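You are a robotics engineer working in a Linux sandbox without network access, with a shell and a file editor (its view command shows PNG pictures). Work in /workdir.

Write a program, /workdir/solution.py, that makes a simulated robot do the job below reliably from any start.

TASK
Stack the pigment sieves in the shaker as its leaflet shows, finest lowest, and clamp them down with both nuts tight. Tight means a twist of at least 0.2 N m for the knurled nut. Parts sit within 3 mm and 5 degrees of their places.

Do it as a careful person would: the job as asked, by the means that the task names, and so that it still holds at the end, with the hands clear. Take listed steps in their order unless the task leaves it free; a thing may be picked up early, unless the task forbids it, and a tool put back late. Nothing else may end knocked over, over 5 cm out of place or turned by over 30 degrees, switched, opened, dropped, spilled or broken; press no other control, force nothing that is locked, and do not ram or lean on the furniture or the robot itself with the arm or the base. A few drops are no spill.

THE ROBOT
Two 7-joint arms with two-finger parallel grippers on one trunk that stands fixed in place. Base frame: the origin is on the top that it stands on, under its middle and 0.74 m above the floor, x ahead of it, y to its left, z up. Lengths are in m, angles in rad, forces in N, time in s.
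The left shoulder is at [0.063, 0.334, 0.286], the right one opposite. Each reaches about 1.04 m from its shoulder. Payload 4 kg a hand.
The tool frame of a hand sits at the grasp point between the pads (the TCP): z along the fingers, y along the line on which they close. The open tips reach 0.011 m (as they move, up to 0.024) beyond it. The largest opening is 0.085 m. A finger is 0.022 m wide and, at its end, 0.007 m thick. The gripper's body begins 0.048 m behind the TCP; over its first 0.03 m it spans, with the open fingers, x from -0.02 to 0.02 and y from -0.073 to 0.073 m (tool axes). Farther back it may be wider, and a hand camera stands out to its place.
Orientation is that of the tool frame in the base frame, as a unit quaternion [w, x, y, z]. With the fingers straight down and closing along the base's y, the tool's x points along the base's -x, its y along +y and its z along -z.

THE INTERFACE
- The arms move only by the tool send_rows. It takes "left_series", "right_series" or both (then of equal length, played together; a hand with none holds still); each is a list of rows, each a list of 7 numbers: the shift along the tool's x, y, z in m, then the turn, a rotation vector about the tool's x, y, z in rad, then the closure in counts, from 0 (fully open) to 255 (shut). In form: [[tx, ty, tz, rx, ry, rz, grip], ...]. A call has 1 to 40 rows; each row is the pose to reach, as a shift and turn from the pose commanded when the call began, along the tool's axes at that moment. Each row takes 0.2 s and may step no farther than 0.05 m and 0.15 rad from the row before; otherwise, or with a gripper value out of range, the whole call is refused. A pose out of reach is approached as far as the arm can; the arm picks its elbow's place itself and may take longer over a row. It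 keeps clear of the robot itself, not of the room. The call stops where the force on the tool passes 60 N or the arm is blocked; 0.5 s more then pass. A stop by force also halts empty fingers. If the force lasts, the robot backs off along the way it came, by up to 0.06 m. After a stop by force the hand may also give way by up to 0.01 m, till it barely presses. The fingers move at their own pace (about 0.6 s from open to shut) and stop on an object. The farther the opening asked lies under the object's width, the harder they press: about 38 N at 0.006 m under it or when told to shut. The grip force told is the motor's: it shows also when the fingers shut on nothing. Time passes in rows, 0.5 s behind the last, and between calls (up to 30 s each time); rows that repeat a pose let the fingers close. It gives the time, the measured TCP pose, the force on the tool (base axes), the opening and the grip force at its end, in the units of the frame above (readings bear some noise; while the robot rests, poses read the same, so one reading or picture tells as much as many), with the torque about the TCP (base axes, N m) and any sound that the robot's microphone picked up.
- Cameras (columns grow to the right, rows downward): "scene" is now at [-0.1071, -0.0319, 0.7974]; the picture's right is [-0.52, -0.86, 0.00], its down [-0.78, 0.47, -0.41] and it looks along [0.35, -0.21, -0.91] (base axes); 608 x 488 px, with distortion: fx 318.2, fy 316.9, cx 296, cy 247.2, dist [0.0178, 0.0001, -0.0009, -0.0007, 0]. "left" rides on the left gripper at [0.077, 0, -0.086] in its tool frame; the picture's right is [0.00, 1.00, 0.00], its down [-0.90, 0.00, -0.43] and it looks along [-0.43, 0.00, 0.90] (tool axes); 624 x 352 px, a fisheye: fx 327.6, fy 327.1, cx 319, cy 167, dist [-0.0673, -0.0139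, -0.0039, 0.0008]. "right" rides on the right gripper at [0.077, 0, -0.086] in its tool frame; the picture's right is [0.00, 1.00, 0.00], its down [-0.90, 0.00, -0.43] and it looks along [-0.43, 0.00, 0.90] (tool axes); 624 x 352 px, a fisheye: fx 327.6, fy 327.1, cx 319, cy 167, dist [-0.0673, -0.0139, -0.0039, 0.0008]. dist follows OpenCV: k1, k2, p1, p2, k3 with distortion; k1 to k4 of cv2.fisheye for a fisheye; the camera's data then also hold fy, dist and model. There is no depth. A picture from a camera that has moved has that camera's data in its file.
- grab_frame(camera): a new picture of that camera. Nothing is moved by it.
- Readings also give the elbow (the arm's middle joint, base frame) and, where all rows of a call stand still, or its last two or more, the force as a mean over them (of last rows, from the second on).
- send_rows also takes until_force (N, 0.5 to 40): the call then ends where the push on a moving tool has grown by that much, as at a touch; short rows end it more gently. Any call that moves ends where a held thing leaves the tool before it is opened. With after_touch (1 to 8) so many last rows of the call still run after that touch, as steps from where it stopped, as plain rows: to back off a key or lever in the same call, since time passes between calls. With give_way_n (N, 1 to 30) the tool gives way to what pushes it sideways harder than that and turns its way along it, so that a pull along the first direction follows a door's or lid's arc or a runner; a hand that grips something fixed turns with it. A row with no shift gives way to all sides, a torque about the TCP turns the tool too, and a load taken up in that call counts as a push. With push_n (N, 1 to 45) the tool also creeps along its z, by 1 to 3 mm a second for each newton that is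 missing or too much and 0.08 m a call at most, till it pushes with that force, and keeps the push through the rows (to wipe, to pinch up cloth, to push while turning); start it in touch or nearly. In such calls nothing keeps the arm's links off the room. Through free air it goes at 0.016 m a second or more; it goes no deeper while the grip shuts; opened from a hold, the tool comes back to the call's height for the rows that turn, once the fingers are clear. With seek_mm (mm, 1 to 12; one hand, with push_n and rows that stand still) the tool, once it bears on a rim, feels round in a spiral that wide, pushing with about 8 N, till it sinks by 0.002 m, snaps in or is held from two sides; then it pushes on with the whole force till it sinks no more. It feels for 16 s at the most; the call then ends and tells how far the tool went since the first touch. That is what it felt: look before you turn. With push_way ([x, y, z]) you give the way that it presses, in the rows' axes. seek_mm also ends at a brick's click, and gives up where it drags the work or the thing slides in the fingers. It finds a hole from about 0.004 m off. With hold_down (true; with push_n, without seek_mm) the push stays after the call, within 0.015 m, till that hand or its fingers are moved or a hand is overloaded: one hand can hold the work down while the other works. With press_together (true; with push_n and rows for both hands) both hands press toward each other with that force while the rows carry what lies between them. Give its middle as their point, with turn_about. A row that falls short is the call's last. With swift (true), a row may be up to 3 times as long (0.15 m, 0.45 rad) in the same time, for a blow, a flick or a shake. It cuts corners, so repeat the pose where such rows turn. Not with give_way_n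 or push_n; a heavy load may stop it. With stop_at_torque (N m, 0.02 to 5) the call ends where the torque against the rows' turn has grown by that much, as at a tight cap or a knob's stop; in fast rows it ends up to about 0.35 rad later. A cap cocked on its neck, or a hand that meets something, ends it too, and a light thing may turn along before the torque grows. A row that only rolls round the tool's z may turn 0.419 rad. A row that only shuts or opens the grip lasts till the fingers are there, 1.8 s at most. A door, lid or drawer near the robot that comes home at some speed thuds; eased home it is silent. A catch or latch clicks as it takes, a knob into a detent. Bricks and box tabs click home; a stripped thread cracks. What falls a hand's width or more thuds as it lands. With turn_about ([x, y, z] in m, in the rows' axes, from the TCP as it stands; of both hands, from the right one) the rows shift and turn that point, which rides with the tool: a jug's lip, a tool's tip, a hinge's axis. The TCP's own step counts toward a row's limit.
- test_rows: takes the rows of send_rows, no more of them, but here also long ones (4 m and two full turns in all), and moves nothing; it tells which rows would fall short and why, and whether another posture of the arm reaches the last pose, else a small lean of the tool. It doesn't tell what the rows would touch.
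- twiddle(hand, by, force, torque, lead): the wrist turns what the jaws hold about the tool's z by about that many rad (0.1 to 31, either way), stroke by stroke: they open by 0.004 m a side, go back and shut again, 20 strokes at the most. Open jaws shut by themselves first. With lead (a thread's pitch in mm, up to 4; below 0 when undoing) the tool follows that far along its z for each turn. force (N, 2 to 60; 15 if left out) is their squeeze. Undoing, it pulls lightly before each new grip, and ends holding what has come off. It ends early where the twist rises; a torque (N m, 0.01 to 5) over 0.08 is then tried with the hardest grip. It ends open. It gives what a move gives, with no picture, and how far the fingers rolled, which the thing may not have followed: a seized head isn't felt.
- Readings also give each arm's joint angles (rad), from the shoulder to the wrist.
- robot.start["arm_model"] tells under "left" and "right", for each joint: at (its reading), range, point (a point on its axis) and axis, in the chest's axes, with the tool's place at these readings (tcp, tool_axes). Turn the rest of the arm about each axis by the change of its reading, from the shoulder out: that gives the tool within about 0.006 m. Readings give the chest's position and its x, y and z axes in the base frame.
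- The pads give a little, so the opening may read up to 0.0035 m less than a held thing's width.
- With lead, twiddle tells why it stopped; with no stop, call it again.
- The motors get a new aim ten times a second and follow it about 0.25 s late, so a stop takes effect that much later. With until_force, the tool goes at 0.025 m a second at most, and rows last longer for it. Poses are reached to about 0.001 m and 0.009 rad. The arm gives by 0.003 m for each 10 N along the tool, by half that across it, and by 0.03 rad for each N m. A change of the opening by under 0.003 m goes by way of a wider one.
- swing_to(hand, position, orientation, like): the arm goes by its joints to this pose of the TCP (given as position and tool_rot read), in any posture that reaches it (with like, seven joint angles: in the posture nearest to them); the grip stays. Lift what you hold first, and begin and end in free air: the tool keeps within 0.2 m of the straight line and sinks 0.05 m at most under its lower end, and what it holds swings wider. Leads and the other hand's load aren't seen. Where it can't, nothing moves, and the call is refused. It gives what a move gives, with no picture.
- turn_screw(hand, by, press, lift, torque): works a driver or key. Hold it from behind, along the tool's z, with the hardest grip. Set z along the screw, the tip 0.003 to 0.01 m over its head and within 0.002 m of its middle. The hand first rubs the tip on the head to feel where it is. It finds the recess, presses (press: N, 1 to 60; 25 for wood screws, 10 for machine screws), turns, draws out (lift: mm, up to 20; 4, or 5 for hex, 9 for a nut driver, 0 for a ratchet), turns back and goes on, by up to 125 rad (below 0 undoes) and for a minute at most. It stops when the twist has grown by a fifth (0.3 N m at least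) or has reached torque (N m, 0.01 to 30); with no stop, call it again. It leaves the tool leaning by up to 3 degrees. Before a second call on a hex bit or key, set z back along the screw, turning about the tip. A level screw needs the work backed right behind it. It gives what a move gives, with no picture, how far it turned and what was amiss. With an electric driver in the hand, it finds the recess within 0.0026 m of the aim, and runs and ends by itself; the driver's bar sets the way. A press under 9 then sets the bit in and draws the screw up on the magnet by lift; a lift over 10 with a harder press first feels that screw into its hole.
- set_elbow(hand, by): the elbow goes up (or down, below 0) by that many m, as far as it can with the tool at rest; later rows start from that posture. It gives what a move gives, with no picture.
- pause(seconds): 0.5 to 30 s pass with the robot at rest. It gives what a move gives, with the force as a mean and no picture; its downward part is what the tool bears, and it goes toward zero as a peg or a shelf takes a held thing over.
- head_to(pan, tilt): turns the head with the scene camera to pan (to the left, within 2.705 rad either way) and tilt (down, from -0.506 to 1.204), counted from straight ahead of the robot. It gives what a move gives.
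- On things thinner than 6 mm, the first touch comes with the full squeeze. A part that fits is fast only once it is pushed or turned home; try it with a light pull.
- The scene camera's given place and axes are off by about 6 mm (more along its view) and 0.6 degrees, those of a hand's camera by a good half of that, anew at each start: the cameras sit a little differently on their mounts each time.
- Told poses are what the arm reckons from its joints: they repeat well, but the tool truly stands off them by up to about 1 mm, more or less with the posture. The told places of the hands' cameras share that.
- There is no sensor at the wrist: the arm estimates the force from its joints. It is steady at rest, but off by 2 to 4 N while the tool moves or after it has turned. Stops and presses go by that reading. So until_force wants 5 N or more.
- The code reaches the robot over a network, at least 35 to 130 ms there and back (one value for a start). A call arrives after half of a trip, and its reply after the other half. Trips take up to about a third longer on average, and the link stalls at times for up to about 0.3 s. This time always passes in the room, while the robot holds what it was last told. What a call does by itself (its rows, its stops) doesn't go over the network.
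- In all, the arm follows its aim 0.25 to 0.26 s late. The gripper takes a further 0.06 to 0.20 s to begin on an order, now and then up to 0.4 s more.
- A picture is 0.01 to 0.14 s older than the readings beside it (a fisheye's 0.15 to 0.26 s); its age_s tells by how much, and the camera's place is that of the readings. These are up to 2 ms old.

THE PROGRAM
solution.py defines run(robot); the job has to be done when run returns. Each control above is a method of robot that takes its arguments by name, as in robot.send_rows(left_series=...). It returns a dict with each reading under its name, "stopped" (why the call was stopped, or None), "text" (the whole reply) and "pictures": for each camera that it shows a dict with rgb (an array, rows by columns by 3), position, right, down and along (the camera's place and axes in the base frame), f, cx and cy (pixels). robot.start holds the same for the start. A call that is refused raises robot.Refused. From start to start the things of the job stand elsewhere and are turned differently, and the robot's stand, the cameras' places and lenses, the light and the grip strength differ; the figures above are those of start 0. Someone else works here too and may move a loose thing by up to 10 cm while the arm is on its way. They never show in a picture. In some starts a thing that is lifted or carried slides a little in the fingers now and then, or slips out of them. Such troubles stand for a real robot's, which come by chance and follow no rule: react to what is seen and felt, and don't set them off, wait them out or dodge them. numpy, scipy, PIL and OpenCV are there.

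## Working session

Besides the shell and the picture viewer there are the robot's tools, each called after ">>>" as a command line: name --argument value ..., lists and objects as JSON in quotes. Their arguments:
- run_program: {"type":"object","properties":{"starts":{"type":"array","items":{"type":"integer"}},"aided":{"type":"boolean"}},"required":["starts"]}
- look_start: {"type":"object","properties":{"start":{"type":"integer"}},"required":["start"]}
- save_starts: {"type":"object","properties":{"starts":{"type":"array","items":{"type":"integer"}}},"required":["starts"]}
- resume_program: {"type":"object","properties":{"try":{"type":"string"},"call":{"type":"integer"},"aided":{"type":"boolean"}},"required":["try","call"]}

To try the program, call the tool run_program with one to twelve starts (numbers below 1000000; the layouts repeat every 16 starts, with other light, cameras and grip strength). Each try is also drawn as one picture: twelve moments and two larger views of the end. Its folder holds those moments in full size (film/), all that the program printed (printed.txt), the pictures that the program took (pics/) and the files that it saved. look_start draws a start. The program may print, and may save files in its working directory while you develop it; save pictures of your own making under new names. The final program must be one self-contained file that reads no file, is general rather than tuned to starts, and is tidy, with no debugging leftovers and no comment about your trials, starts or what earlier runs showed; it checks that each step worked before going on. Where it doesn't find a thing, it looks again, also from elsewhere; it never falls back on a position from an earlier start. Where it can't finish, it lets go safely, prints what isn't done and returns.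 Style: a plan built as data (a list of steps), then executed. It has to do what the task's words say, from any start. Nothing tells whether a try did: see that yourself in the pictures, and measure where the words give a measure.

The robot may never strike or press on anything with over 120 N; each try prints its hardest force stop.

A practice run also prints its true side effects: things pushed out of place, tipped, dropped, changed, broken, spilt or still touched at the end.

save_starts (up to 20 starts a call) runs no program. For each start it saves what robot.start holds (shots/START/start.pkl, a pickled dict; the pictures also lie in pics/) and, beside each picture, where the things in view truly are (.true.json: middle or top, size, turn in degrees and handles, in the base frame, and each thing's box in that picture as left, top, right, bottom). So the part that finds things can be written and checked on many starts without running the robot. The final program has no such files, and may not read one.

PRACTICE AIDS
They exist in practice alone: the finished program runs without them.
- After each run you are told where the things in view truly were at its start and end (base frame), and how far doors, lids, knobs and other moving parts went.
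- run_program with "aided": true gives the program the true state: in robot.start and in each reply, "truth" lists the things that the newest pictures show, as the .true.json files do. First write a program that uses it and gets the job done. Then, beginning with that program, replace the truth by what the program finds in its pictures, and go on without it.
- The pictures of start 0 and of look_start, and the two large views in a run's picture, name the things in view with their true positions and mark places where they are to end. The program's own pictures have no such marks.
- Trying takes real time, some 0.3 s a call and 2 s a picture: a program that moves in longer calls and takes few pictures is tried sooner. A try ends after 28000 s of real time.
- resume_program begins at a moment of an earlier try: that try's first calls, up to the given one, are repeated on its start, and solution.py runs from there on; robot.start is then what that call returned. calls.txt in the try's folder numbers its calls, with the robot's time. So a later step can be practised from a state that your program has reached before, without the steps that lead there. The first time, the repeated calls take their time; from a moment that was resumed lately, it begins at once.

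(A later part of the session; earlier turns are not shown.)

```bash
cd /workdir/dev && ls && cat mk.sh && wc -l p*.py && cat p1_geo.py
```

```text
ba0.py
ba1.py
bak1
crop.py
ed.py
ev.py
ins.py
kin.py
lg.sh
lib0.py
m0.npy
m0b.npy
mk.sh
mont.py
p1_geo.py
p2_vis.py
p3_arm.py
p4_bench.py
p5_job.py
ref.pkl
st.py
t1.py
t10.py
t11.py
t12.py
t13.py
t14.py
t15.py
t16.py
t17.py
t18.py
t19.py
t2.py
t3.py
t4.py
t5.py
t6.py
t7.py
t8.py
t8r.py
t9.py
tw.py
vis0.py
vt.py
wrap.py
x1.py
x_cfg.py
x_drop.py
x_notw.py
x_tq.py
#!/bin/bash
cd /workdir/dev; cat p1_geo.py p2_vis.py p3_arm.py p4_bench.py p5_job.py "$@" > ../solution.py; python3 -c "
import sys;sys.path.insert(0,'/workdir');sys.dont_write_bytecode=True;import solution"; wc ../solution.py
  212 p1_geo.py
  334 p2_vis.py
  133 p3_arm.py
  117 p4_bench.py
  418 p5_job.py
 1214 total
"""Stack the pigment sieves in their shaker and clamp them down with the two knurled nuts.

The order is the leaflet's: catch pan, the sieves from the finest to the coarsest, cover, clamp
bar, nuts. One hand does the work. Its camera finds each part by fitting the part's known outline
to the edges in a picture; it does so right before each grasp, in the hand, and after letting go.

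Lengths are in m and angles in rad. A pose is a 4 x 4 matrix in the base frame.
"""
from collections import namedtuple
from dataclasses import dataclass
from itertools import dropwhile, product

import cv2
import numpy as np
from scipy.spatial.transform import Rotation

MM = 0.001
DEG = np.pi / 180
UP = np.array([0.0, 0.0, 1.0])


# ---------------------------------------------------------------------------------- poses

def pose(position=(0, 0, 0), turn=(0, 0, 0)):
    """The pose with this position and rotation vector."""
    matrix = np.eye(4)
    matrix[:3, :3] = Rotation.from_rotvec(turn).as_matrix()
    matrix[:3, 3] = position
    return matrix


def apply(matrix, points):
    return np.asarray(points, float) @ matrix[:3, :3].T + matrix[:3, 3]


def moved_to(matrix, position):
    return pose(np.asarray(position) - matrix[:3, 3]) @ matrix


def raised(matrix, by):
    return pose(by * UP) @ matrix


def at_height(matrix, z):
    return raised(matrix, z - matrix[2, 3])


def heading(angle):
    return np.array([np.cos(angle), np.sin(angle), 0.0])


def bearing(vector):
    return np.arctan2(vector[1], vector[0])


def wrapped(angle, period=2 * np.pi):
    return (angle + period / 2) % period - period / 2


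def tilt_of(matrix):
    return np.arccos(np.clip(matrix[2, 2], -1, 1))


def turn_of(matrix):
    return Rotation.from_matrix(matrix[:3, :3]).as_rotvec()


def apart(a, b):
    """The distance between two poses as seen from above."""
    return norm(a[:2, 3] - b[:2, 3])


inverse = np.linalg.inv
norm = np.linalg.norm


class Prism(namedtuple("Prism", "z0 z1 r hx hy x y", defaults=(0, 0, 0, 0, 0))):
    """An upright solid from z0 to z1: the rectangle of half sides hx, hy at x, y, grown by r."""

    def loop(self, z):
        """Points round the solid at this height."""
        count = 48 if self.r else 4
        angles = (np.arange(count) + 0.5) * 2 * np.pi / count
        c, s = np.cos(angles), np.sin(angles)
        return np.column_stack([self.x + self.hx * np.sign(c) + self.r * c,
                                self.y + self.hy * np.sign(s) + self.r * s, np.full(count, z)])

    def corners(self):
        return np.vstack([self.loop(self.z0), self.loop(self.z1)])

    def filling(self):
        """Points throughout the solid, no more than 8 mm apart."""
        corners = self.corners()
        ticks = [np.linspace(a, b, 2 + int((b - a) / 0.008)) for a, b in zip(corners.min(0), corners.max(0))]
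        grid = np.stack(np.meshgrid(*ticks), -1).reshape(-1, 3)
        return np.vstack([corners, grid[self.distance(grid) < 2 * MM]])

    def bevelled(self, across, down):
        """Two solids whose hull is this one with its upper and lower edges taken off."""
        return [self._replace(z0=self.z0 + down, z1=self.z1 - down), self._replace(r=self.r - across)]

    def distance(self, points):
        """How far the points are from the solid; negative inside it."""
        q = np.abs(points[..., :2] - [self.x, self.y]) - [self.hx, self.hy]
        side = norm(np.maximum(q, 0), axis=-1) + np.minimum(q.max(-1), 0) - self.r
        end = np.maximum(self.z0 - points[..., 2], points[..., 2] - self.z1)
        return np.hypot(np.maximum(side, 0), np.maximum(end, 0)) + np.minimum(np.maximum(side, end), 0)


# ---------------------------------------------------------------------------------- the kit

BOARD_Z = 0.009             # top of the board on which the kit lies
POST_X = 0.060              # the posts stand this far from the shaker's middle
POST_TOP = 0.1695
PITCH = 1.25 * MM           # of the posts' thread
NUT_TRAVEL = 6.5 * MM       # from the top of its post down to the bar

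# A colour: a measure made of the logarithms of red, green and blue that is higher on the thing
# than beside it, and the drop of that measure which counts as a clear edge.
COLOURS = {
    "dark": (lambda r, g, b: -np.exp((r + g) / 4), 0.07),
    "steel": (lambda r, g, b: b - r + 0.6 * np.exp(r), 0.06),
    "blue": (lambda r, g, b: 1 - np.exp(np.maximum(r, g) - b), 0.18),
    "green": (lambda r, g, b: 1 - np.exp(0.7 * r + 0.3 * b - g), 0.12),
    "yellow": (lambda r, g, b: 1 - np.exp(b - np.minimum(r, g)), 0.14),
    "red": (lambda r, g, b: 1 - np.exp(g - r), 0.14),
}
PURITY = {"blue": 0.22, "green": 0.17, "yellow": 0.28, "red": 0.25}    # the least measure on the thing itself

# An edge that shows in pictures: the "hull" round some solids, the nearer "mouth" of one, or the
# "window" that can be seen through from the top of the first to the bottom of the last.
Edge = namedtuple("Edge", "form colour solids")


class Shape(namedtuple("Shape", "kind solids edges")):
    def heights(self, place):
        """The heights of the shape's corners at this pose."""
        return apply(place, np.vstack([solid.corners() for solid in self.solids]))[:, 2]


WALL, FOOT = Prism(0.007, 0.034, 0.0379), Prism(0, 0.007, 0.0345)
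BORE, MESH = Prism(0.008, 0.034, 0.036), Prism(0.008, 0.008, 0.031)
PLATE = Prism(0, 0.012, 0.003, hx=0.077, hy=0.047)
SEAT = Prism(0.012, 0.018, 0.041)
POSTS = [Prism(0.012, POST_TOP, 0.004, x=x) for x in (-POST_X, POST_X)]
FLANGE, KNOB = Prism(0.007, 0.0093, 0.0378), Prism(0.0093, 0.034, 0.007)
BEAM = Prism(0.0006, 0.0074, hx=0.075, hy=0.014)
KNURL, COLLAR, THREAD = Prism(0.005, 0.015, 0.0127), Prism(0, 0.005, 0.0076), Prism(0, 0.015, 0.004)

SHAKER = Shape("shaker", [PLATE, SEAT, *POSTS], [Edge("hull", "dark", PLATE.bevelled(0.003, 0.0022))])
PAN = Shape("ring", [WALL, FOOT], [Edge("mouth", "steel", [WALL])])
COVER = Shape("cover", [FLANGE, KNOB, FOOT], [Edge("mouth", "steel", [FLANGE])])
BAR = Shape("bar", [BEAM], [Edge("hull", "dark", [BEAM])])
NUT = Shape("nut", [KNURL, COLLAR], [Edge("hull", "yellow", [*KNURL.bevelled(1.2 * MM, 1.2 * MM), COLLAR]),
                                     Edge("mouth", "dark", [THREAD])])


def sieve(colour):
    edges = [Edge("hull", colour, [WALL, FOOT]), Edge("window", colour, [BORE, MESH])]
    return Shape("ring", [WALL, FOOT], edges)


@dataclass(eq=False)
class Part:
    """A part of the kit. Its frame is at the middle of its underside, with its front toward -y."""

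    name: str
    shape: Shape
    seat: tuple = (0, 0, 0)     # its place in the shaker's frame
    entry: float = 0            # how far it sinks into that place from where it could first catch


BASE = Part("shaker", SHAKER)
RINGS = [Part("catch pan", PAN, (0, 0, 0.012), 0.006),
         Part("125 um sieve", sieve("blue"), (0, 0, 0.038), 0.008),
         Part("250 um sieve", sieve("green"), (0, 0, 0.064), 0.008),
         Part("500 um sieve", sieve("yellow"), (0, 0, 0.090), 0.008),
         Part("1000 um sieve", sieve("red"), (0, 0, 0.116), 0.008)]
LID = Part("cover", COVER, (0, 0, 0.143), 0.007)
CLAMP = Part("clamp bar", BAR, (0, 0, 0.153), 0.024)
NUTS = [Part("first nut", NUT, (-POST_X, 0, 0.1675), 0.002), Part("second nut", NUT, (POST_X, 0, 0.1675), 0.002)]
STACK = [*RINGS, LID, CLAMP]


# ---------------------------------------------------------------------------------- the hand

# The outline of the open finger pads in the tool frame.
PADS = Shape("pads", [], [Edge("hull", "dark", [Prism(-0.022, 0.0105, hx=0.0097, hy=0.00415, x=-0.0009, y=y)])
                          for y in (-0.04665, 0.04665)])

# The gripper's body, its camera, the box opposite to it and the wrist, in the tool frame.
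HAND_BODY = [Prism(-0.31, -0.07, 0.042), Prism(-0.13, -0.072, hx=0.03, hy=0.021, x=0.067),
             Prism(-0.125, -0.085, hx=0.013, hy=0.02, x=-0.045), Prism(-0.22, -0.14, hx=0.066, hy=0.047, x=0.019)]


def finger_tip(opening):
    """How far the finger tips reach beyond the TCP."""
    return 0.024 - 0.057 * (1 - np.sqrt(1 - (opening / 0.114 - 0.094) ** 2))


def finger_solids(opening):
    """Pads, finger ends and linkages in the tool frame."""
    tip, inner = finger_tip(opening), opening / 2

    def pair(z0, z1, hx, y0, y1):
        return [Prism(z0, z1, hx=hx, hy=(y1 - y0) / 2, y=side * (y0 + y1) / 2) for side in (-1, 1)]

    return (pair(tip - 0.038, tip, 0.011, inner, inner + 0.0075)
            + pair(tip - 0.038, tip - 0.007, 0.007, inner + 0.0075, inner + 0.015)
            + pair(-0.07, tip - 0.038, 0.010, inner + 0.004, inner + 0.018)
            + pair(-0.09, tip - 0.040, 0.008, inner + 0.018, inner + 0.035)
            + pair(-0.09, tip - 0.058, 0.014, inner + 0.004, max(0.062, inner + 0.032)))
```

```bash
cd /workdir/dev && cat p3_arm.py
```

```text
# ---------------------------------------------------------------------------------- moving

class Trouble(Exception):
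    """A step did not go as it should."""


FLIP = np.diag([-1.0, 1.0, -1.0, 1.0])
WIDE = 0.085                # the fingers fully open
EMPTY = 0.0015              # fingers that shut this far hold nothing
CRUISE_Z = 0.225            # at this height the empty hand clears everything on the table
WRIST = 0.3095              # from the wrist's middle to the TCP


def pointing_down(position, yaw, lean=(0, 0, 0)):
    """The tool's pose with its camera on the side opposite to `yaw`, leaning by a rotation vector."""
    return pose(position, lean) @ pose(turn=yaw * UP) @ FLIP


def pitched(tool, lean):
    """The tool turned about its closing line, its finger tips staying as low as they were."""
    tips = pose([0, 0, 0.02])
    return raised(tool @ tips @ pose(turn=[0, lean, 0]) @ inverse(tips), 0.011 * abs(np.sin(lean)))


class Arm:
    """One arm, moved along straight lines between tool poses."""

    def __init__(self, robot, side):
        self.robot, self.side = robot, side
        self.shoulder = np.add(robot.start["chest position"], robot.start["arm_model"][side]["point"][1])
        self.camera = Camera()
        self.holding = False
        self.read(robot.start)
        self.aim = self.pose
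        self.closure = self.counts(self.opening)

    @staticmethod
    def counts(opening):
        return float(np.interp(opening, [0, 0.018, 0.035, 0.052, 0.069, WIDE], [255, 200, 150, 100, 50, 0]))

    def read(self, reply):
        w, x, y, z = reply[self.side + "_tool_rot"]
        self.pose = pose(reply[self.side + "_position"], Rotation.from_quat([x, y, z, w]).as_rotvec())
        self.opening = reply[self.side + "_opening"]
        if self.holding and (self.opening < EMPTY or "left the tool" in (reply.get("stopped") or "")):
            self.holding, self.aim = False, self.pose
            raise Trouble("it slipped out of the fingers")

    def call(self, control, **arguments):
        """Use a control that moves the arm, and go on from where it ends."""
        reply = getattr(self.robot, control)(**arguments)
        self.read(reply)
        self.aim = self.pose
        return reply

    def coordinates(self, tool):
        """Position, lean and yaw of a pose; the yaw is counted as the wrist can turn to it."""
        axis = np.cross(-UP, tool[:3, 2])
        lean = axis / max(norm(axis), 1e-9) * np.arctan2(norm(axis), -tool[2, 2])
        yaw = turn_of(pose(turn=-lean) @ tool @ FLIP)[2]
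        return np.r_[tool[:3, 3], lean, self.easy_yaw(tool) + wrapped(yaw - self.easy_yaw(tool))]

    def easy_yaw(self, tool):
        """The yaw at which the last joint is in the middle of its range."""
        return np.pi + bearing(tool[:3, 3] - self.shoulder)

    def strain(self, tool):
        return abs(self.coordinates(tool)[6] - self.easy_yaw(tool))

    def reaches(self, tool):
        span = norm(apply(tool, [0, 0, -WRIST]) - self.shoulder)
        return 0.253 < span < 0.70 and tilt_of(tool @ FLIP) < 60 * DEG and self.strain(tool) < 140 * DEG

    def blend(self, start, end, share):
        c = (1 - share) * self.coordinates(start) + share * self.coordinates(end)
        return pointing_down(c[:3], c[6], c[3:6])

    def path(self, way, stride, eased=False):
        """Poses from here along the way, no more than `stride` (and 4 rad for each m of it) apart."""
        poses = []
        for start, end in zip([self.aim, *way], way):
            change = self.coordinates(end) - self.coordinates(start)
            length = max(norm(change[:3]), (norm(change[3:6]) + abs(change[6])) / 4)
            count = max(1, int(np.ceil(length / stride * (np.pi / 2 if eased else 1))))
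            shares = np.arange(1, count + 1) / count
            poses += [self.blend(start, end, share) for share in (np.sin(shares * np.pi / 2) ** 2 if eased else shares)]
        return poses

    def send(self, poses, **options):
        """Go through these poses. True if the last was reached, False if the arm was stopped."""
        for first in range(0, len(poses), 40):
            chunk = poses[first:first + 40]
            steps = [inverse(self.aim) @ tool for tool in chunk]
            rows = [[*step[:3, 3].tolist(), *turn_of(step).tolist(), self.closure] for step in steps]
            if self.call("send_rows", **{self.side + "_series": rows}, **options)["stopped"]:
                return False
            miss = inverse(chunk[-1]) @ self.pose
            if norm(miss[:3, 3]) > 8 * MM or norm(turn_of(miss)) > 3 * DEG:
                raise Trouble("the arm fell short of its pose")
            self.aim = chunk[-1]
        self.aim = self.blend(self.aim, self.pose, 0.7)     # so that the next move makes up for the miss
        return True

    def move(self, *way):
        """Go through free air along these poses."""
        if not self.send(self.path(way, 0.03 if self.holding else 0.036, eased=True)):
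            raise Trouble("the arm was stopped on its way")

    def feel(self, goal, stride=2 * MM, force=6):
        """Creep to this pose. True if it was reached, False if something was touched before."""
        return self.send(self.path([goal], stride), until_force=force)

    def open_to(self, opening):
        self.holding = False
        self.closure = self.counts(opening)
        self.send([self.aim])

    def shut(self):
        self.holding, self.closure = False, 255
        self.send([self.aim])
        self.holding = self.opening > EMPTY

    def go_home(self):
        """Swing into the posture from which the arm works: elbow up, hand ahead of the shoulder."""
        self.call("swing_to", hand=self.side, position=[self.shoulder[0] + 0.30, self.shoulder[1], 0.30],
                  orientation=[0, 1, 0, 0], like=[0, 0, 0, 1.9, 0, 1.2, 0])

    def look(self):
        self.read(self.robot.pause(seconds=0.6))
        picture = self.robot.grab_frame(camera=self.side)["pictures"][self.side]
        return View(picture, self.pose, min(self.opening, WIDE), self.camera)
```

```bash
cd /workdir/dev && cat p5_job.py
```

```text
# ---------------------------------------------------------------------------------- handling

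# How a kind of part is held: the TCP and the tool's yaws in the part's frame, the opening with
# which the fingers go round it, and the width between them when they have shut.
Hold = namedtuple("Hold", "point yaws opening width")
HOLDS = {
    "ring": Hold((0, -0.0357, 0.037), (0, np.pi), 0.030, 0.004),
    "cover": Hold((0, 0, 0.036), (np.pi / 2,), 0.042, 0.014),
    "bar": Hold((0, 0, 0.024), (0, np.pi), 0.050, 0.028),
    "nut": Hold((0, 0, 0.027), (np.pi / 2,), 0.040, 0.0255),
}

# One way to move a part: its frame is deemed turned by `turn`, in which the tool has the pose
# `tool` and shuts to `width`; the part is then to be brought to `goal`.
Grasp = namedtuple("Grasp", "cost turn tool width goal")

# Where the hand looks from: x, y and yaw in degrees, in the shaker's frame.
LOOKOUTS = [(-0.10, -0.04, 0), (-0.15, -0.06, 90), (0.15, -0.06, 90), (0.10, -0.04, 180)]

# Where a part is tried, in mm off its seat, until it goes in.
TRIALS = [(0, 0), (0, 1), (0, -1), (1, 0), (-1, 0), (1.4, 1.4), (-1.4, 1.4), (-1.4, -1.4), (1.4, -1.4)]

STANDOFF = 0.075            # a part is looked at from this far above its grasp
HEADROOM = 0.024            # a carried part passes this far over the others
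LANE = 0.09                 # and is raised this far in front of its seat
HOVER = 0.022               # the last look at it is taken this far above its first touch
SNUG, TIGHT = 0.07, 0.3     # twists in N m


class Job:
    """The steps of the plan. Each checks its outcome and raises Trouble if that is not as it should be."""

    def __init__(self, robot):
        self.arms = [Arm(robot, "right"), Arm(robot, "left")]
        self.bench = Bench()
        self.nut_spots = []     # where the nuts lay at first: there the board is flat and free
        self.load = None        # the part that was taken up and has not been set down
        self.grip = None        # its pose in the tool frame
        self.taken_from = None

    # ------------------------------------------------------------------ getting about

    def over_the_top(self, goal):
        top = CRUISE_Z + (0.02 if self.arm.holding else 0)
        return [at_height(tool, max(top, tool[2, 3])) for tool in (self.arm.aim, goal)] + [goal]

    def travel(self, goal):
        if not self.arm.reaches(goal):
            raise Trouble("the place is out of reach")
        self.arm.move(*self.over_the_top(goal))

    def carry(self, goal):
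        """Bring the load to this tool pose, low over the board if there is a clear way."""
        arm, front = self.arm, -self.bench.places[BASE][:3, 1]
        entry = pose(LANE * front) @ goal
        low = at_height(entry, arm.aim[2, 3])
        corner = pose(front * (front @ (low - arm.aim)[:3, 3])) @ arm.aim
        for way in ([at_height(goal, arm.aim[2, 3]), goal], [low, entry, goal], [corner, low, entry, goal]):
            tools = arm.path(way, 0.012)
            if all(map(arm.reaches, tools)) and self.bench.room(tools, arm.opening, self.load, self.grip) > 8 * MM:
                return arm.move(*way)
        self.travel(goal)

    def stand_clear(self):
        """Raise the working hand above the table; what it still holds is first lowered until it bears."""
        if self.arm.holding:
            self.arm.feel(at_height(self.arm.aim, BOARD_Z), 4 * MM)
            self.let_go()
        self.arm.move(at_height(self.arm.aim, max(0.32, self.arm.aim[2, 3])))

    # ------------------------------------------------------------------ finding

    def find_shaker(self):
        """Look for the shaker with each hand in turn; the one that sees it does the work."""
        for self.arm, idle in (self.arms, self.arms[::-1]):
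            idle.move(at_height(moved_to(idle.aim, idle.shoulder + [0.36, 0, 0]), 0.36))
            self.stand_clear()
            self.arm.go_home()
            self.arm.open_to(WIDE)
            home = self.arm.aim
            for shift in ((0, 0, 0), (0.08, 0.15, 0), (0.08, -0.15, 0), (0.2, 0, 0)):
                self.arm.move(pose(shift) @ home)
                view = self.arm.look()
                align_with_pads(view)
                place = self.bench.find(BASE, [view], view.hand[:3, 3], 0.35)
                if place is not None:
                    return self.note_shaker(place)
        raise Trouble("the shaker is not to be seen")

    def note_shaker(self, place):
        """The shaker's front is the side that faces away from the arm."""
        backward = place[:3, 1] @ (place[:3, 3] - self.arm.shoulder) > 0
        self.bench.note(BASE, place @ pose(turn=np.pi * UP) if backward else place)

    def note_found(self, part, place, views):
        """Note where a part was found. A sieve's front is its label; other round parts keep the front they had."""
        if part is BASE:
            return self.note_shaker(place)
        if part is not CLAMP:
            before = self.bench.places[part if part in RINGS[1:] and part in self.bench.places else BASE]
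            place = place @ pose(turn=bearing(place[:3, :3].T @ before[:3, 0]) * UP)
        if part in RINGS[1:]:
            place = place @ pose(turn=label_turn(part.shape, place, self.bench.sights(part, views, place[2, 3])) * UP)
        self.bench.note(part, place)

    def lookouts(self):
        tools = [self.bench.places[BASE] @ pointing_down([x, y, 0], yaw * DEG) for x, y, yaw in LOOKOUTS]
        return list(filter(self.arm.reaches, [at_height(tool, CRUISE_Z) for tool in tools]))

    def survey(self):
        """Look at the board from all sides, calibrate the camera and find every part."""
        bench = self.bench
        bench.places = {BASE: bench.places[BASE]}
        views = [self.arm.look()]
        for lookout in self.lookouts():
            self.travel(lookout)
            views.append(self.arm.look())
        bench.calibrate(views)
        if not bench.confirm(BASE, views[-1:]):
            self.search(BASE)
            raise Trouble("the shaker was moved")
        shaker = bench.places[BASE]
        for part in [*RINGS[::-1], LID, CLAMP, *NUTS]:
            place = bench.find(part, views, shaker[:3, 3], 0.42)
            if place is None:
                self.search(part)
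            else:
                self.note_found(part, place, views)
        bench.calibrate(views)
        for part in RINGS:
            self.note_found(part, bench.places[part], views)
        self.nut_spots = sorted(map(bench.places.get, NUTS), key=lambda spot: spot[:3, 3] @ shaker[:3, 0])
        bench.places.update(zip(NUTS, self.nut_spots))

    def search(self, part):
        """Look for a part from more and more sides: near where it was last, then all over the board."""
        last = self.bench.places.get(part, self.bench.places[BASE])
        nearby = [at_height(pointing_down(last[:3, 3] - 0.08 * heading(yaw), yaw), CRUISE_Z)
                  for yaw in self.arm.easy_yaw(last) + np.array([-60, 60, 0]) * DEG]
        views = []
        for lookout in [*filter(self.arm.reaches, nearby), *self.lookouts()]:
            self.travel(lookout)
            self.arm.open_to(WIDE)
            views.append(self.arm.look())
            if len(views) > 1:
                place = self.bench.find(part, views[-3:], last[:3, 3], min(0.1 * len(views), 0.5))
                if place is not None:
                    return self.note_found(part, place, views)
        raise Trouble(f"the {part.name} is not to be seen")

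    # ------------------------------------------------------------------ taking up

    def seating_grasps(self, part):
        """The ways to take a part to its seat. An upright hand and a label to the front cost least."""
        hold, place = HOLDS[part.shape.kind], self.bench.places[part]
        spins = (0, np.pi) if part is CLAMP else np.arange(-180, 180, 15) * DEG
        for spin, yaw, lean in product(spins, hold.yaws, np.array([0, -12, 12, -24, 24]) * DEG):
            turn, tool = pose(turn=spin * UP), pitched(pointing_down(hold.point, yaw), lean)
            cost = 20 * abs(lean) + (part is not CLAMP) * abs(spin) + 0.5 * self.arm.strain(place @ turn @ tool)
            yield Grasp(cost, turn, tool, hold.width, self.bench.seat(part))

    def righting_grasps(self, nut):
        """The ways to roll a toppled nut toward upright: the hand takes it leaning one way and sets it
        down leaning the other. Failing that, ways to move it to where there is room for this."""
        place, shaker = self.bench.places[nut], self.bench.places[BASE]
        upside_down = tilt_of(place) > 135 * DEG
        knurl = pose((KNURL.z0 + KNURL.z1) / 2 * UP)
        held = [0.0055, 0, 0.022] if upside_down else [-0.0025, 0, 0.0185]      # the knurl in the tool frame

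        def leaning(middle, yaw, lean):
            return pointing_down(middle[:3, 3], yaw) @ pose(turn=[0, lean, 0]) @ inverse(pose(held))

        for side, spot in product(np.arange(0, 360, 15 if upside_down else 90) * DEG, self.nut_spots):
            astray = 0 if upside_down else side     # a nut can only be rolled with its top toward the camera
            width = KNURL.z1 if abs(np.sin(astray)) > 0.5 else 2 * KNURL.r
            outward = bearing(shaker[:3, 0] * (inverse(shaker) @ spot)[0, 3])
            rolls = [] if astray else [(-25 * DEG, min(tilt_of(place), 80 * DEG))]
            for lean, roll in [*rolls, (0, 0), (-25 * DEG, 0)]:
                start = leaning(place @ knurl, bearing(place[:3, 2]) + np.pi + side, lean)
                tool = inverse(place) @ start
                goal = leaning(spot, outward + np.pi + astray, lean + roll) @ inverse(tool)
                cost = 10 * (not roll) + self.arm.strain(start) + apart(place, spot)
                yield Grasp(cost, pose(), tool, width, raised(goal, BOARD_Z - NUT.heights(goal).min()))

    def choose_grasp(self, part):
        """The cheapest grasp that leaves the hand room where the part lies and where it is to go."""
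        def has_room(tool, gap):
            tools = [raised(tool, by) for by in np.linspace(0, STANDOFF, 4)]
            return all(map(self.arm.reaches, tools)) and self.bench.room(tools, opening, part) > gap

        opening, place = HOLDS[part.shape.kind].opening, self.bench.places[part]
        grasps = self.righting_grasps(part) if self.bench.is_toppled(part) else self.seating_grasps(part)
        for gap, grasp in product((8 * MM, 3 * MM, 0), sorted(grasps, key=lambda grasp: grasp.cost)):
            if has_room(place @ grasp.turn @ grasp.tool, gap) and has_room(grasp.goal @ grasp.tool, 0):
                return grasp
        raise Trouble(f"there is no room to grasp the {part.name}")

    def approach(self, part):
        """Bring the hand over the part and see that the part is still there. Gives the grasp."""
        for _ in range(4):
            grasp, expected = self.choose_grasp(part), self.bench.places[part]
            self.arm.open_to(HOLDS[part.shape.kind].opening)
            self.travel(raised(expected @ grasp.turn @ grasp.tool, STANDOFF))
            if not self.bench.confirm(part, [self.arm.look()]):
                self.search(part)
            elif apart(expected, self.bench.places[part]) < 8 * MM:
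                return grasp
        raise Trouble(f"the {part.name} does not stay put")

    def take_up(self, part, grasp):
        arm, place = self.arm, self.bench.places[part] @ grasp.turn
        tool = place @ grasp.tool
        if not (arm.feel(raised(tool, 0.035), 5 * MM, 9) and arm.feel(raised(tool, 0.008), 4 * MM, 8) and arm.feel(tool)):
            if arm.pose[2, 3] - tool[2, 3] > 3 * MM:
                raise Trouble("the fingers met something")
        arm.shut()
        if abs(arm.opening - grasp.width) > 3 * MM:
            arm.open_to(HOLDS[part.shape.kind].opening)
            raise Trouble(f"the fingers missed the {part.name}")
        self.load, self.grip, self.taken_from = part, inverse(grasp.tool), place
        arm.move(raised(arm.aim, max(self.bench.highest_loose(part) + HEADROOM - place[2, 3], 0.035)))
        self.check_grip()

    def check_grip(self):
        """See how the load sits in the fingers. Gives the view."""
        view, part = self.arm.look(), self.load
        place = view.hand @ self.grip
        sights = self.bench.sights(part, [view], place[2, 3])
        slid = sweep(view, part.shape, place, [pose(-by * MM * UP) for by in np.arange(-3, 16, 0.5)], sights[0][1], 2)
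        pads = view.hand @ pose([0, 0, 0.015])
        plain = Target(part.shape, slid, [0, MM, 5 * MM, 0, 0, DEG * (part is CLAMP)], sights, pads)
        fit([plain])
        askew = Target(part.shape, plain.place(), [5 * MM, MM, 5 * MM, 2 * DEG, 10 * DEG, 0], sights, pads)
        fit([askew], (9, 7, 5, 3, 2))
        differs = abs(askew.change[0]) > 4 * MM or abs(askew.change[4]) > 4 * DEG
        best = askew if differs and askew.agreement() > plain.agreement() + 0.25 else plain
        change = inverse(place) @ best.place()
        if best.agreement() < 0.4:
            raise Trouble(f"the {part.name} does not sit right in the fingers")
        if best is askew:
            self.grip = self.grip @ change
        elif abs(change[2, 3]) > 2 * MM:
            self.grip = self.grip @ pose(change[2, 3] * UP)
        self.bench.note(part, view.hand @ self.grip)
        return view

    # ------------------------------------------------------------------ setting down

    def let_go(self):
        self.bench.note(self.load, self.arm.pose @ self.grip)
        opening, self.load = HOLDS[self.load.shape.kind].opening, None
        self.arm.open_to(opening)

    def set_down(self, place):
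        goal = place @ inverse(self.grip)
        self.carry(raised(goal, 0.025))
        self.arm.feel(raised(goal, -0.006))
        self.let_go()

    def insert(self):
        """Lower the load into its seat; it is in when it comes to bear at the right depth."""
        arm, part = self.arm, self.load
        self.carry(raised(self.bench.seat(part) @ inverse(self.grip), part.entry + HOVER))
        for x, y in TRIALS:
            if not self.bench.confirm(BASE, [self.check_grip()]):
                raise Trouble("the shaker is not where it was")
            goal = self.bench.seat(part) @ pose([x * MM, y * MM, 0]) @ inverse(self.grip)
            if arm.feel(raised(goal, part.entry + 0.010), 4 * MM, 8) and arm.feel(raised(goal, part.entry + 0.003)):
                if not arm.feel(raised(goal, -0.006)) and arm.pose[2, 3] - goal[2, 3] < min(4 * MM, 0.7 * part.entry):
                    return
            arm.feel(at_height(arm.aim, goal[2, 3] + part.entry + HOVER), 4 * MM, 10)
        raise Trouble(f"the {part.name} does not go into its place")

    def check_seat(self, part):
        """Look down on the shaker and see that the part sits in it."""
        view = self.arm.look()
        if not self.bench.confirm(BASE, [view]):
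            self.search(BASE)
        if not (self.bench.confirm(part, [view]) and self.bench.is_seated(part)):
            self.search(part)
        if not self.bench.is_seated(part):
            self.bench.fitted.discard(part)
            raise Trouble(f"the {part.name} does not sit in its place")

    def recover(self):
        """After trouble: put back what is held, or find what was dropped."""
        if self.load:
            self.arm.shut()
        if self.arm.holding:
            self.set_down(self.taken_from)
            self.search(BASE)
        elif self.load:
            part, self.load = self.load, None
            self.bench.note(part, self.arm.pose @ self.grip)
            self.search(part)
        self.arm.move(self.over_the_top(self.arm.aim)[0])

    def fit_part(self, part):
        """Take a part from where it lies to its seat in the shaker."""
        if not self.bench.is_seated(part):
            self.take_up(part, self.approach(part))
            self.insert()
            self.let_go()
            self.bench.note(part, self.bench.seat(part))
            self.arm.move(raised(self.arm.aim, 0.05))
            self.check_seat(part)
        self.bench.fitted.add(part)

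    # ------------------------------------------------------------------ the nuts

    def stand_up(self, nut):
        for _ in range(5):
            if not self.bench.is_toppled(nut):
                return
            grasp = self.approach(nut)
            if self.bench.is_toppled(nut):
                self.take_up(nut, grasp)
                self.set_down(grasp.goal)
                self.search(nut)
        raise Trouble(f"the {nut.name} does not come to stand upright")

    def nut_tool(self, nut):
        """The tool's pose round a nut on its post, with the finger tips well clear of the bar."""
        hold = HOLDS["nut"]
        middle = at_height(self.bench.seat(nut), self.bench.places[nut][2, 3] + 1.5 * MM)
        return middle @ pointing_down(hold.point, hold.yaws[0])

    def check_nut(self, nut):
        self.arm.open_to(HOLDS["nut"].opening)
        self.travel(raised(self.nut_tool(nut), 0.05))
        self.check_seat(nut)

    def screw(self, nut, by, twist):
        """Turn a nut down its post by this much at most. Gives the turn made, and whether the twist was reached."""
        arm, bench = self.arm, self.bench
        self.check_nut(nut)
        if not (arm.feel(raised(self.nut_tool(nut), 0.014), 5 * MM, 9) and arm.feel(self.nut_tool(nut), 3 * MM, 8)):
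            raise Trouble("the fingers met something")
        reply = arm.call("twiddle", hand=arm.side, by=by, force=15, torque=twist, lead=PITCH / MM)
        turned, reached = reply["fingers rolled"], "torque asked" in (reply["stopped"] or "")
        height = bench.places[nut][2, 3] - turned * PITCH / (2 * np.pi)
        bench.note(nut, at_height(bench.seat(nut), max(height, bench.seat(nut)[2, 3] - NUT_TRAVEL)))
        if reply["stopped"] and not reached:
            raise Trouble(reply["stopped"])
        return turned, reached

    def fit_nut(self, nut):
        """Set a nut on its post and spin it down until it is just short of the bar."""
        self.stand_up(nut)
        self.fit_part(nut)
        for _ in range(6):
            play = self.bench.places[nut][2, 3] - self.bench.seat(nut)[2, 3] + NUT_TRAVEL
            if play < 1.3 * MM:
                return self.check_nut(nut)
            self.screw(nut, min(2 * np.pi * (play - MM) / PITCH, 14), SNUG)
        raise Trouble(f"the {nut.name} binds on its post")

    def bring_to_bear(self, nut):
        if not any(self.screw(nut, 14, SNUG)[1] for _ in range(2)):
            raise Trouble(f"the {nut.name} turns without coming to bear")

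    def tighten(self):
        """Tighten the nuts by turns until neither gives any more."""
        for _ in range(4):
            results = [self.screw(nut, 8, TIGHT) for nut in NUTS]
            if all(reached and turned < 0.6 for turned, reached in results):
                return
        raise Trouble("the nuts do not come tight")

    def inspect(self):
        for nut in NUTS[::-1]:
            self.check_nut(nut)
        self.travel(raised(self.bench.seat(CLAMP) @ pointing_down(HOLDS["bar"].point, 0), 0.05))
        self.check_seat(CLAMP)


# ---------------------------------------------------------------------------------- the plan

Step = namedtuple("Step", "title action arguments", defaults=[()])

PLAN = [
    Step("find the shaker", Job.find_shaker),
    Step("find the parts", Job.survey),
    *[Step(f"fit the {part.name}", Job.fit_part, [part]) for part in STACK],
    *[Step(f"screw on the {nut.name}", Job.fit_nut, [nut]) for nut in NUTS],
    *[Step(f"bring the {nut.name} to bear", Job.bring_to_bear, [nut]) for nut in NUTS],
    Step("tighten both nuts", Job.tighten),
    Step("look the clamp over", Job.inspect),
]
RECOVERY = Step("recover", Job.recover)
RETREAT = Step("take the hand away", Job.stand_clear)
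ATTEMPTS = 6


def run(robot):
    job = Job(robot)

    def succeeds(step):
        try:
            step.action(job, *step.arguments)
            return True
        except (Trouble, robot.Refused) as trouble:
            print(f"Could not {step.title}: {trouble}.")
            return False

    def succeeds_at_last(step):
        for _ in range(ATTEMPTS):
            if succeeds(step):
                return True
            succeeds(RECOVERY)
        return False

    left = list(dropwhile(succeeds_at_last, PLAN))
    succeeds_at_last(RETREAT)
    print("Not done: " + "; ".join(step.title for step in left) + "." if left else "The sieves are stacked and clamped.")
```

```bash
cd /workdir/dev && cat p4_bench.py; cat wrap.py; cat x_cfg.py x_drop.py; cat x_tq.py
```

```text
# ---------------------------------------------------------------------------------- the bench

SEEN = 0.55                 # the least agreement at which a part counts as seen


def resting(shape, turn, level):
    """The pose at x = y = 0 in which the shape, turned so, rests on this level."""
    return at_height(turn, level - shape.heights(turn).min())


def ways_to_lie(shape):
    """The turns in which a shape may lie, in groups that differ only by their yaw."""
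    yaws = [pose(turn=angle * DEG * UP) for angle in np.arange(0, 180, 7.5)]
    if shape is NUT:
        on_edge = [[yaw @ pose(turn=[side * np.pi / 2, 0, 0]) for yaw in yaws[::2]] for side in (-1, 1)]
        return [[pose()], [pose(turn=[np.pi, 0, 0])], *on_edge]
    return [yaws if shape in (SHAKER, BAR) else [pose()]]


class Bench:
    """What is known of the parts: where each was last seen, and which of them are in the shaker."""

    def __init__(self):
        self.places = {}
        self.fitted = set()

    def seat(self, part):
        return self.places[BASE] @ pose(part.seat)

    def is_seated(self, part):
        offset = inverse(self.seat(part)) @ self.places[part]
        angle = max(tilt_of(offset), abs(offset[1, 0]) if part is CLAMP else 0)
        miss = max(norm(offset[:2, 3]) / (3 * MM), abs(offset[2, 3]) / (4 * MM), angle / (4 * DEG))
        return miss < (2.5 if part in NUTS else 1)      # a nut that stays on its post is centred by it

    def is_toppled(self, part):
        return part in NUTS and tilt_of(self.places[part]) > 25 * DEG

    def highest_loose(self, part):
        """The top of the highest other part that still lies about."""
        return max((other.shape.heights(place).max() for other, place in self.places.items()
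                    if other not in (BASE, part, *self.fitted)), default=BOARD_Z)

    def note(self, part, place):
        if part is BASE:
            for rider in self.fitted:
                self.places[rider] = place @ inverse(self.places[BASE]) @ self.places[rider]
        self.places[part] = place

    def sights(self, part, views, level):
        """The views, each with the mask in which nothing hides the part if it stands on this level."""
        bodies = [apply(place, solid.corners()) for other, place in self.places.items()
                  for solid in other.shape.solids if other is not part or solid in POSTS]
        bodies = [body for body in bodies if body[:, 2].max() > level + 0.010]
        sights = [(view, view.clear(bodies)) for view in views]
        if part is CLAMP:       # the dark bar does not show against the dark plate
            plate, flange = apply(self.places[BASE], PLATE.corners()), apply(self.places[LID], FLANGE.corners())
            for view, clear in sights:
                clear[view.covered([plate], 2) & ~view.covered([flange])] = 0
        return sights

    def confirm(self, part, views):
        """Measure the part anew. False if it is not about where it was."""
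        place = self.places[part]
        agreement, place = measure(part.shape, place, self.sights(part, views, place[2, 3]))
        if agreement > SEEN:
            self.note(part, place)
        return agreement > SEEN

    def levels(self, part):
        """The heights on which the part may lie, the likeliest first."""
        if part is BASE:
            return [BOARD_Z]
        rests = [BOARD_Z + 0.0106] if part is CLAMP else []
        beneath = [self.seat(CLAMP)[2, 3]] if part in NUTS else [BOARD_Z + 0.027]
        return [*rests, BOARD_Z, BOARD_Z + PLATE.z1, self.seat(part)[2, 3], *beneath, 0.0]

    def find(self, part, views, middle, radius):
        """Search the pictures for the part. Its pose, or None if they do not show it."""
        best, found = SEEN, None
        for level in self.levels(part):
            sights = self.sights(part, views, level)
            for turns in ways_to_lie(part.shape):
                stances = [resting(part.shape, turn, level) for turn in turns]
                guesses = []
                for view, clear in sights:
                    guesses += [guess for guess in spot(view, part.shape, stances, middle, radius, clear)
                                if all(apart(guess, other) > 3 * MM for other in guesses)]
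                for guess in guesses:
                    agreement, place = measure(part.shape, guess, sights)
                    if agreement > best:
                        best, found = agreement, place
            if best > 0.75:
                break
        return found

    def calibrate(self, views):
        """Fit the camera's mount together with the sharp-edged parts and the open fingers."""
        parts = [part for part in self.places if part not in RINGS]
        targets = [Target(part.shape, self.places[part], SLIDING, self.sights(part, views, self.places[part][2, 3]))
                   for part in parts]
        fit(targets + [pads_target(view) for view in views], (10, 7, 5, 3, 2, 2), views[0].camera)
        for part in self.places:
            self.confirm(part, views)

    def room(self, tools, opening, part, grip=None):
        """The least gap that the hand, and with `grip` the part in it, leave to all other parts."""
        points = np.vstack([apply(place, solid.filling()) for other, place in self.places.items()
                            for solid in other.shape.solids if other is not part])
        local = np.vstack([apply(inverse(tool), points) for tool in tools])
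        local = local[norm(local[:, :2], axis=1) < 0.12]
        gaps = [solid.distance(local) for solid in HAND_BODY + finger_solids(opening)]
        if grip is not None:
            gaps += [solid.distance(apply(inverse(grip), local)) for solid in part.shape.solids]
        return np.min(gaps, initial=0.02)


# ================= development wrapper (not part of the program) =================
import pickle as _pk, traceback as _tb
def LOG(*a):
    with np.printoptions(precision=2,suppress=True,linewidth=250): print(*a,file=open('log.txt','a'))
class _Spy:
    def __init__(s,r): s.r=r;s.start=r.start;s.Refused=r.Refused;s.n=0;s.last=r.start;s.truth=r.start.get('truth');s.seen={}
    def __getattr__(s,name):
        def call(**kw):
            rep=getattr(s.r,name)(**kw);s.n+=1
            if name=='grab_frame':
                l=s.last;q=l['right_tool_rot'];s.truth=rep.get('truth')
                _pk.dump(dict(pic=rep['pictures'][kw['camera']],p=np.array(l['right_position']),R=Rotation.from_quat([*q[1:],q[0]]).as_matrix(),truth=s.truth,opening=l['right_opening']),open(f'{s.n:03d}.pkl','wb'))
                ch=[]
                for t in s.truth or []:
                    if 'tilt' not in t: continue
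                    k=(t['name'],*t['centre'],t['tilt'],t['yaw'])
                    if k not in s.seen and s.seen: ch.append(f"{t['name'].split()[-1]}{[round(1000*x) for x in t['centre']]}y{t['yaw']:.0f}t{t['tilt']}".replace(' ',''))
                for t in s.truth or []:
                    if 'tilt' in t: s.seen[(t['name'],*t['centre'],t['tilt'],t['yaw'])]=1
                LOG(f'#{s.n} PIC',*ch)
            elif name=='test_rows': LOG(f'#{s.n} test',rep['text'][:300])
            else:
                s.last=rep;h='left' if 'left_series' in kw else 'right'
                o={k:(len(v) if k.endswith('series') else v) for k,v in kw.items() if k not in('hand','position','orientation','like')}
                f=lambda k,m=1,d=1:str([round(x*m,d) for x in rep[h+k]]).replace(' ','')
                LOG(f"#{s.n} t={rep['time_s']} {name[:5]} {list(o.values())} p={f('_position',1000)} F={f('_contact_force')} op={rep[h+'_opening']*1000:.1f} q={f('_joint angles',1,2)}",rep.get('fingers rolled',''),(rep['stopped'] or '')[:110])
            return rep
        return call
_AG=[]
def _ps(T):
    if T is None: return 'None'
    return f"[{T[0,3]*1e3:.1f},{T[1,3]*1e3:.1f},{T[2,3]*1e3:.1f}]y{bearing(T[:3,0])/DEG:.1f}t{tilt_of(T)/DEG:.1f}"
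def _hook(cls,name,after=None,before=None):
    f=getattr(cls,name)
    def g(*a,**k):
        if before: before(*a)
        r=f(*a,**k)
        if after: after(r,*a)
        return r
    setattr(cls,name,g)
def _ags():
    ts=list({id(t):(t,a) for t,a in _AG[-5:]}.values())[-2:];_AG.clear()
    return ' '.join(f"(a={a:.2f} d={np.round(np.r_[t.change[:3]*1e3,t.change[3:6]/DEG],1).tolist()})".replace(', ',',').replace('0.0,','0,') for t,a in ts)
_hook(Target,'agreement',lambda r,t:_AG.append((t,r)))
_hook(Bench,'confirm',lambda r,b,p,*a:LOG('  confirm',p.name,bool(r),_ps(b.places[p]),_ags()),lambda *a:_AG.clear())
_hook(Bench,'find',lambda r,b,p,*a:LOG('  find',p.name,_ps(r),sorted({round(float(x),2) for t,x in _AG if len(t.sights)>1})[-4:]),lambda *a:_AG.clear())
_hook(Job,'check_grip',lambda r,j:LOG('  grip',_ps(j.grip),_ags()),lambda *a:_AG.clear())
_hook(Job,'note_found',lambda r,j,p,*v:p in RINGS[1:] and LOG('  front',p.name,_ps(j.bench.places[p])))
_hook(Job,'choose_grasp',lambda r,j,p:LOG('== grasp',p.name,_ps(r.turn),_ps(r.tool),'->',_ps(r.goal)))
_hook(Bench,'calibrate',lambda r,b,v:_pk.dump((v[0].camera.mount,v[0].camera.gains),open('cam.cal','wb')))
_print=print
def print(*a,**k):
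    _print(*a,**k)
    if not k: LOG('!!',*a,_ags())
_run=run
def run(robot):
    global SPY
    SPY=_Spy(robot)
    try: _run(SPY)
    except Exception: LOG(_tb.format_exc());raise
_SEED=0;_SHARE=.6;_NDROP=2;_FMAX=.7;_NUTMODES=['drop','tumble']
# ---- dev only: lets go of parts on the way, to practise the recovery
import zlib as _z
_RNG=None;_TODO={}
_run2=run
def run(robot):
    global _RNG
    _RNG=np.random.default_rng(_z.crc32(robot.start['pictures']['scene']['rgb'].tobytes())+_SEED)
    if _RNG.random()<_SHARE:
        for i in _RNG.choice(7,_NDROP,replace=False): _TODO[STACK[i]]='drop'
        _TODO[NUTS[0]],_TODO[NUTS[1]]=_RNG.permutation(_NUTMODES)
    _run2(robot)
_carry=Job.carry
def _bad_carry(self,goal):
    mode=_TODO.pop(self.load,None);arm=self.arm
    if not mode: return _carry(self,goal)
    ways=[];arm.move=lambda *w:ways.append(w);_carry(self,goal);del arm.move
    poses=arm.path(ways[0],.03,eased=True);f=_RNG.uniform(.1,_FMAX if mode=='drop' else .3);k=max(1,int(f*len(poses)))
    LOG('## inject',mode,self.load.name,round(f,2),_ps(poses[min(k,len(poses)-1)]@self.grip))
    if mode=='tumble':
        arm.move(poses[k],pitched(raised(poses[k],.01),_RNG.uniform(50,58)*DEG*(1 if abs(poses[k][1,0])>.7 else -1)));poses=[arm.aim]*3;k=0
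    poses=poses[:k+3]
    if len(poses)>40: n=len(poses)-40;arm.send(poses[:n]);poses=poses[n:];k-=n
    st=[inverse(arm.aim)@t for t in poses]
    rows=[[*s[:3,3].tolist(),*turn_of(s).tolist(),255 if i<k else arm.counts(arm.opening+.010)] for i,s in enumerate(st)]
    arm.holding=False;arm.call('send_rows',right_series=rows)
    if mode=='tumble': arm.closure=rows[-1][-1];arm.move(raised(arm.aim,.03))
    raise Trouble('injected drop')
Job.carry=_bad_carry
def run(robot):
    arm=Arm(robot,'right');A=raised(arm.pose,.0005);P=dict(A=A,B=pose([0,.12,0])@A)
    out=open('log.txt','w');Y=dict(A=-133,B=75);D=dict(A=43,B=-166)
    def stroke(n,a,d=23):
        T=P[n]@pose(turn=[0,0,-a/2])
        if arm.opening<.03: arm.open_to(.036)
        if apart(T,arm.aim)>.02: arm.move(raised(arm.aim,.1));arm.go_home();arm.move(raised(T,.03),T)
        else: arm.move(T)
        arm.open_to(.0235-d*MM);N=int(abs(a)/.14)+1
        r=arm.call('send_rows',right_series=[[0,0,0,0,0,a*k/N,arm.closure] for k in range(1,N+1)])
        arm.closure=arm.counts(.036);o=arm.call('send_rows',right_series=[[0]*6+[arm.closure]])
        t=robot.grab_frame(camera='right')['truth'];x=[x for x in t if x['name']=='knurled nut' and abs(x['centre'][1]-arm.pose[1,3])<.02][0]
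        m=wrapped(Y[n]-x['yaw'],360);Y[n]=x['yaw'];D[n]+=m
        print(n,a,'gf',r['right_gripper_force'],'op',r['right_opening'],'T %.2f'%(r['right_torque'][2]-o['right_torque'][2]),'moved',m,*D.values(),x['foot_top_z'][0],[(b['foot_top_z'],b['yaw']) for b in t if b['name']=='clamp bar'],r['text'].split('head pan')[1][22:].replace('\n',' '),file=out,flush=True)
        return m
    def home(n):
        for k in range(9):
            if stroke(n,2.4)<6: break
    def undo(n):
        for d in (1.6,2.3,3.5,23,23):
            if stroke(n,-1,d)<-10: break
    for k in range(5): stroke('A',-2.4)
    for k in range(2): stroke('B',-2.4)
    home('B');undo('B')
    for k in range(7): stroke('B',-2.4)
    home('A');undo('A')
```

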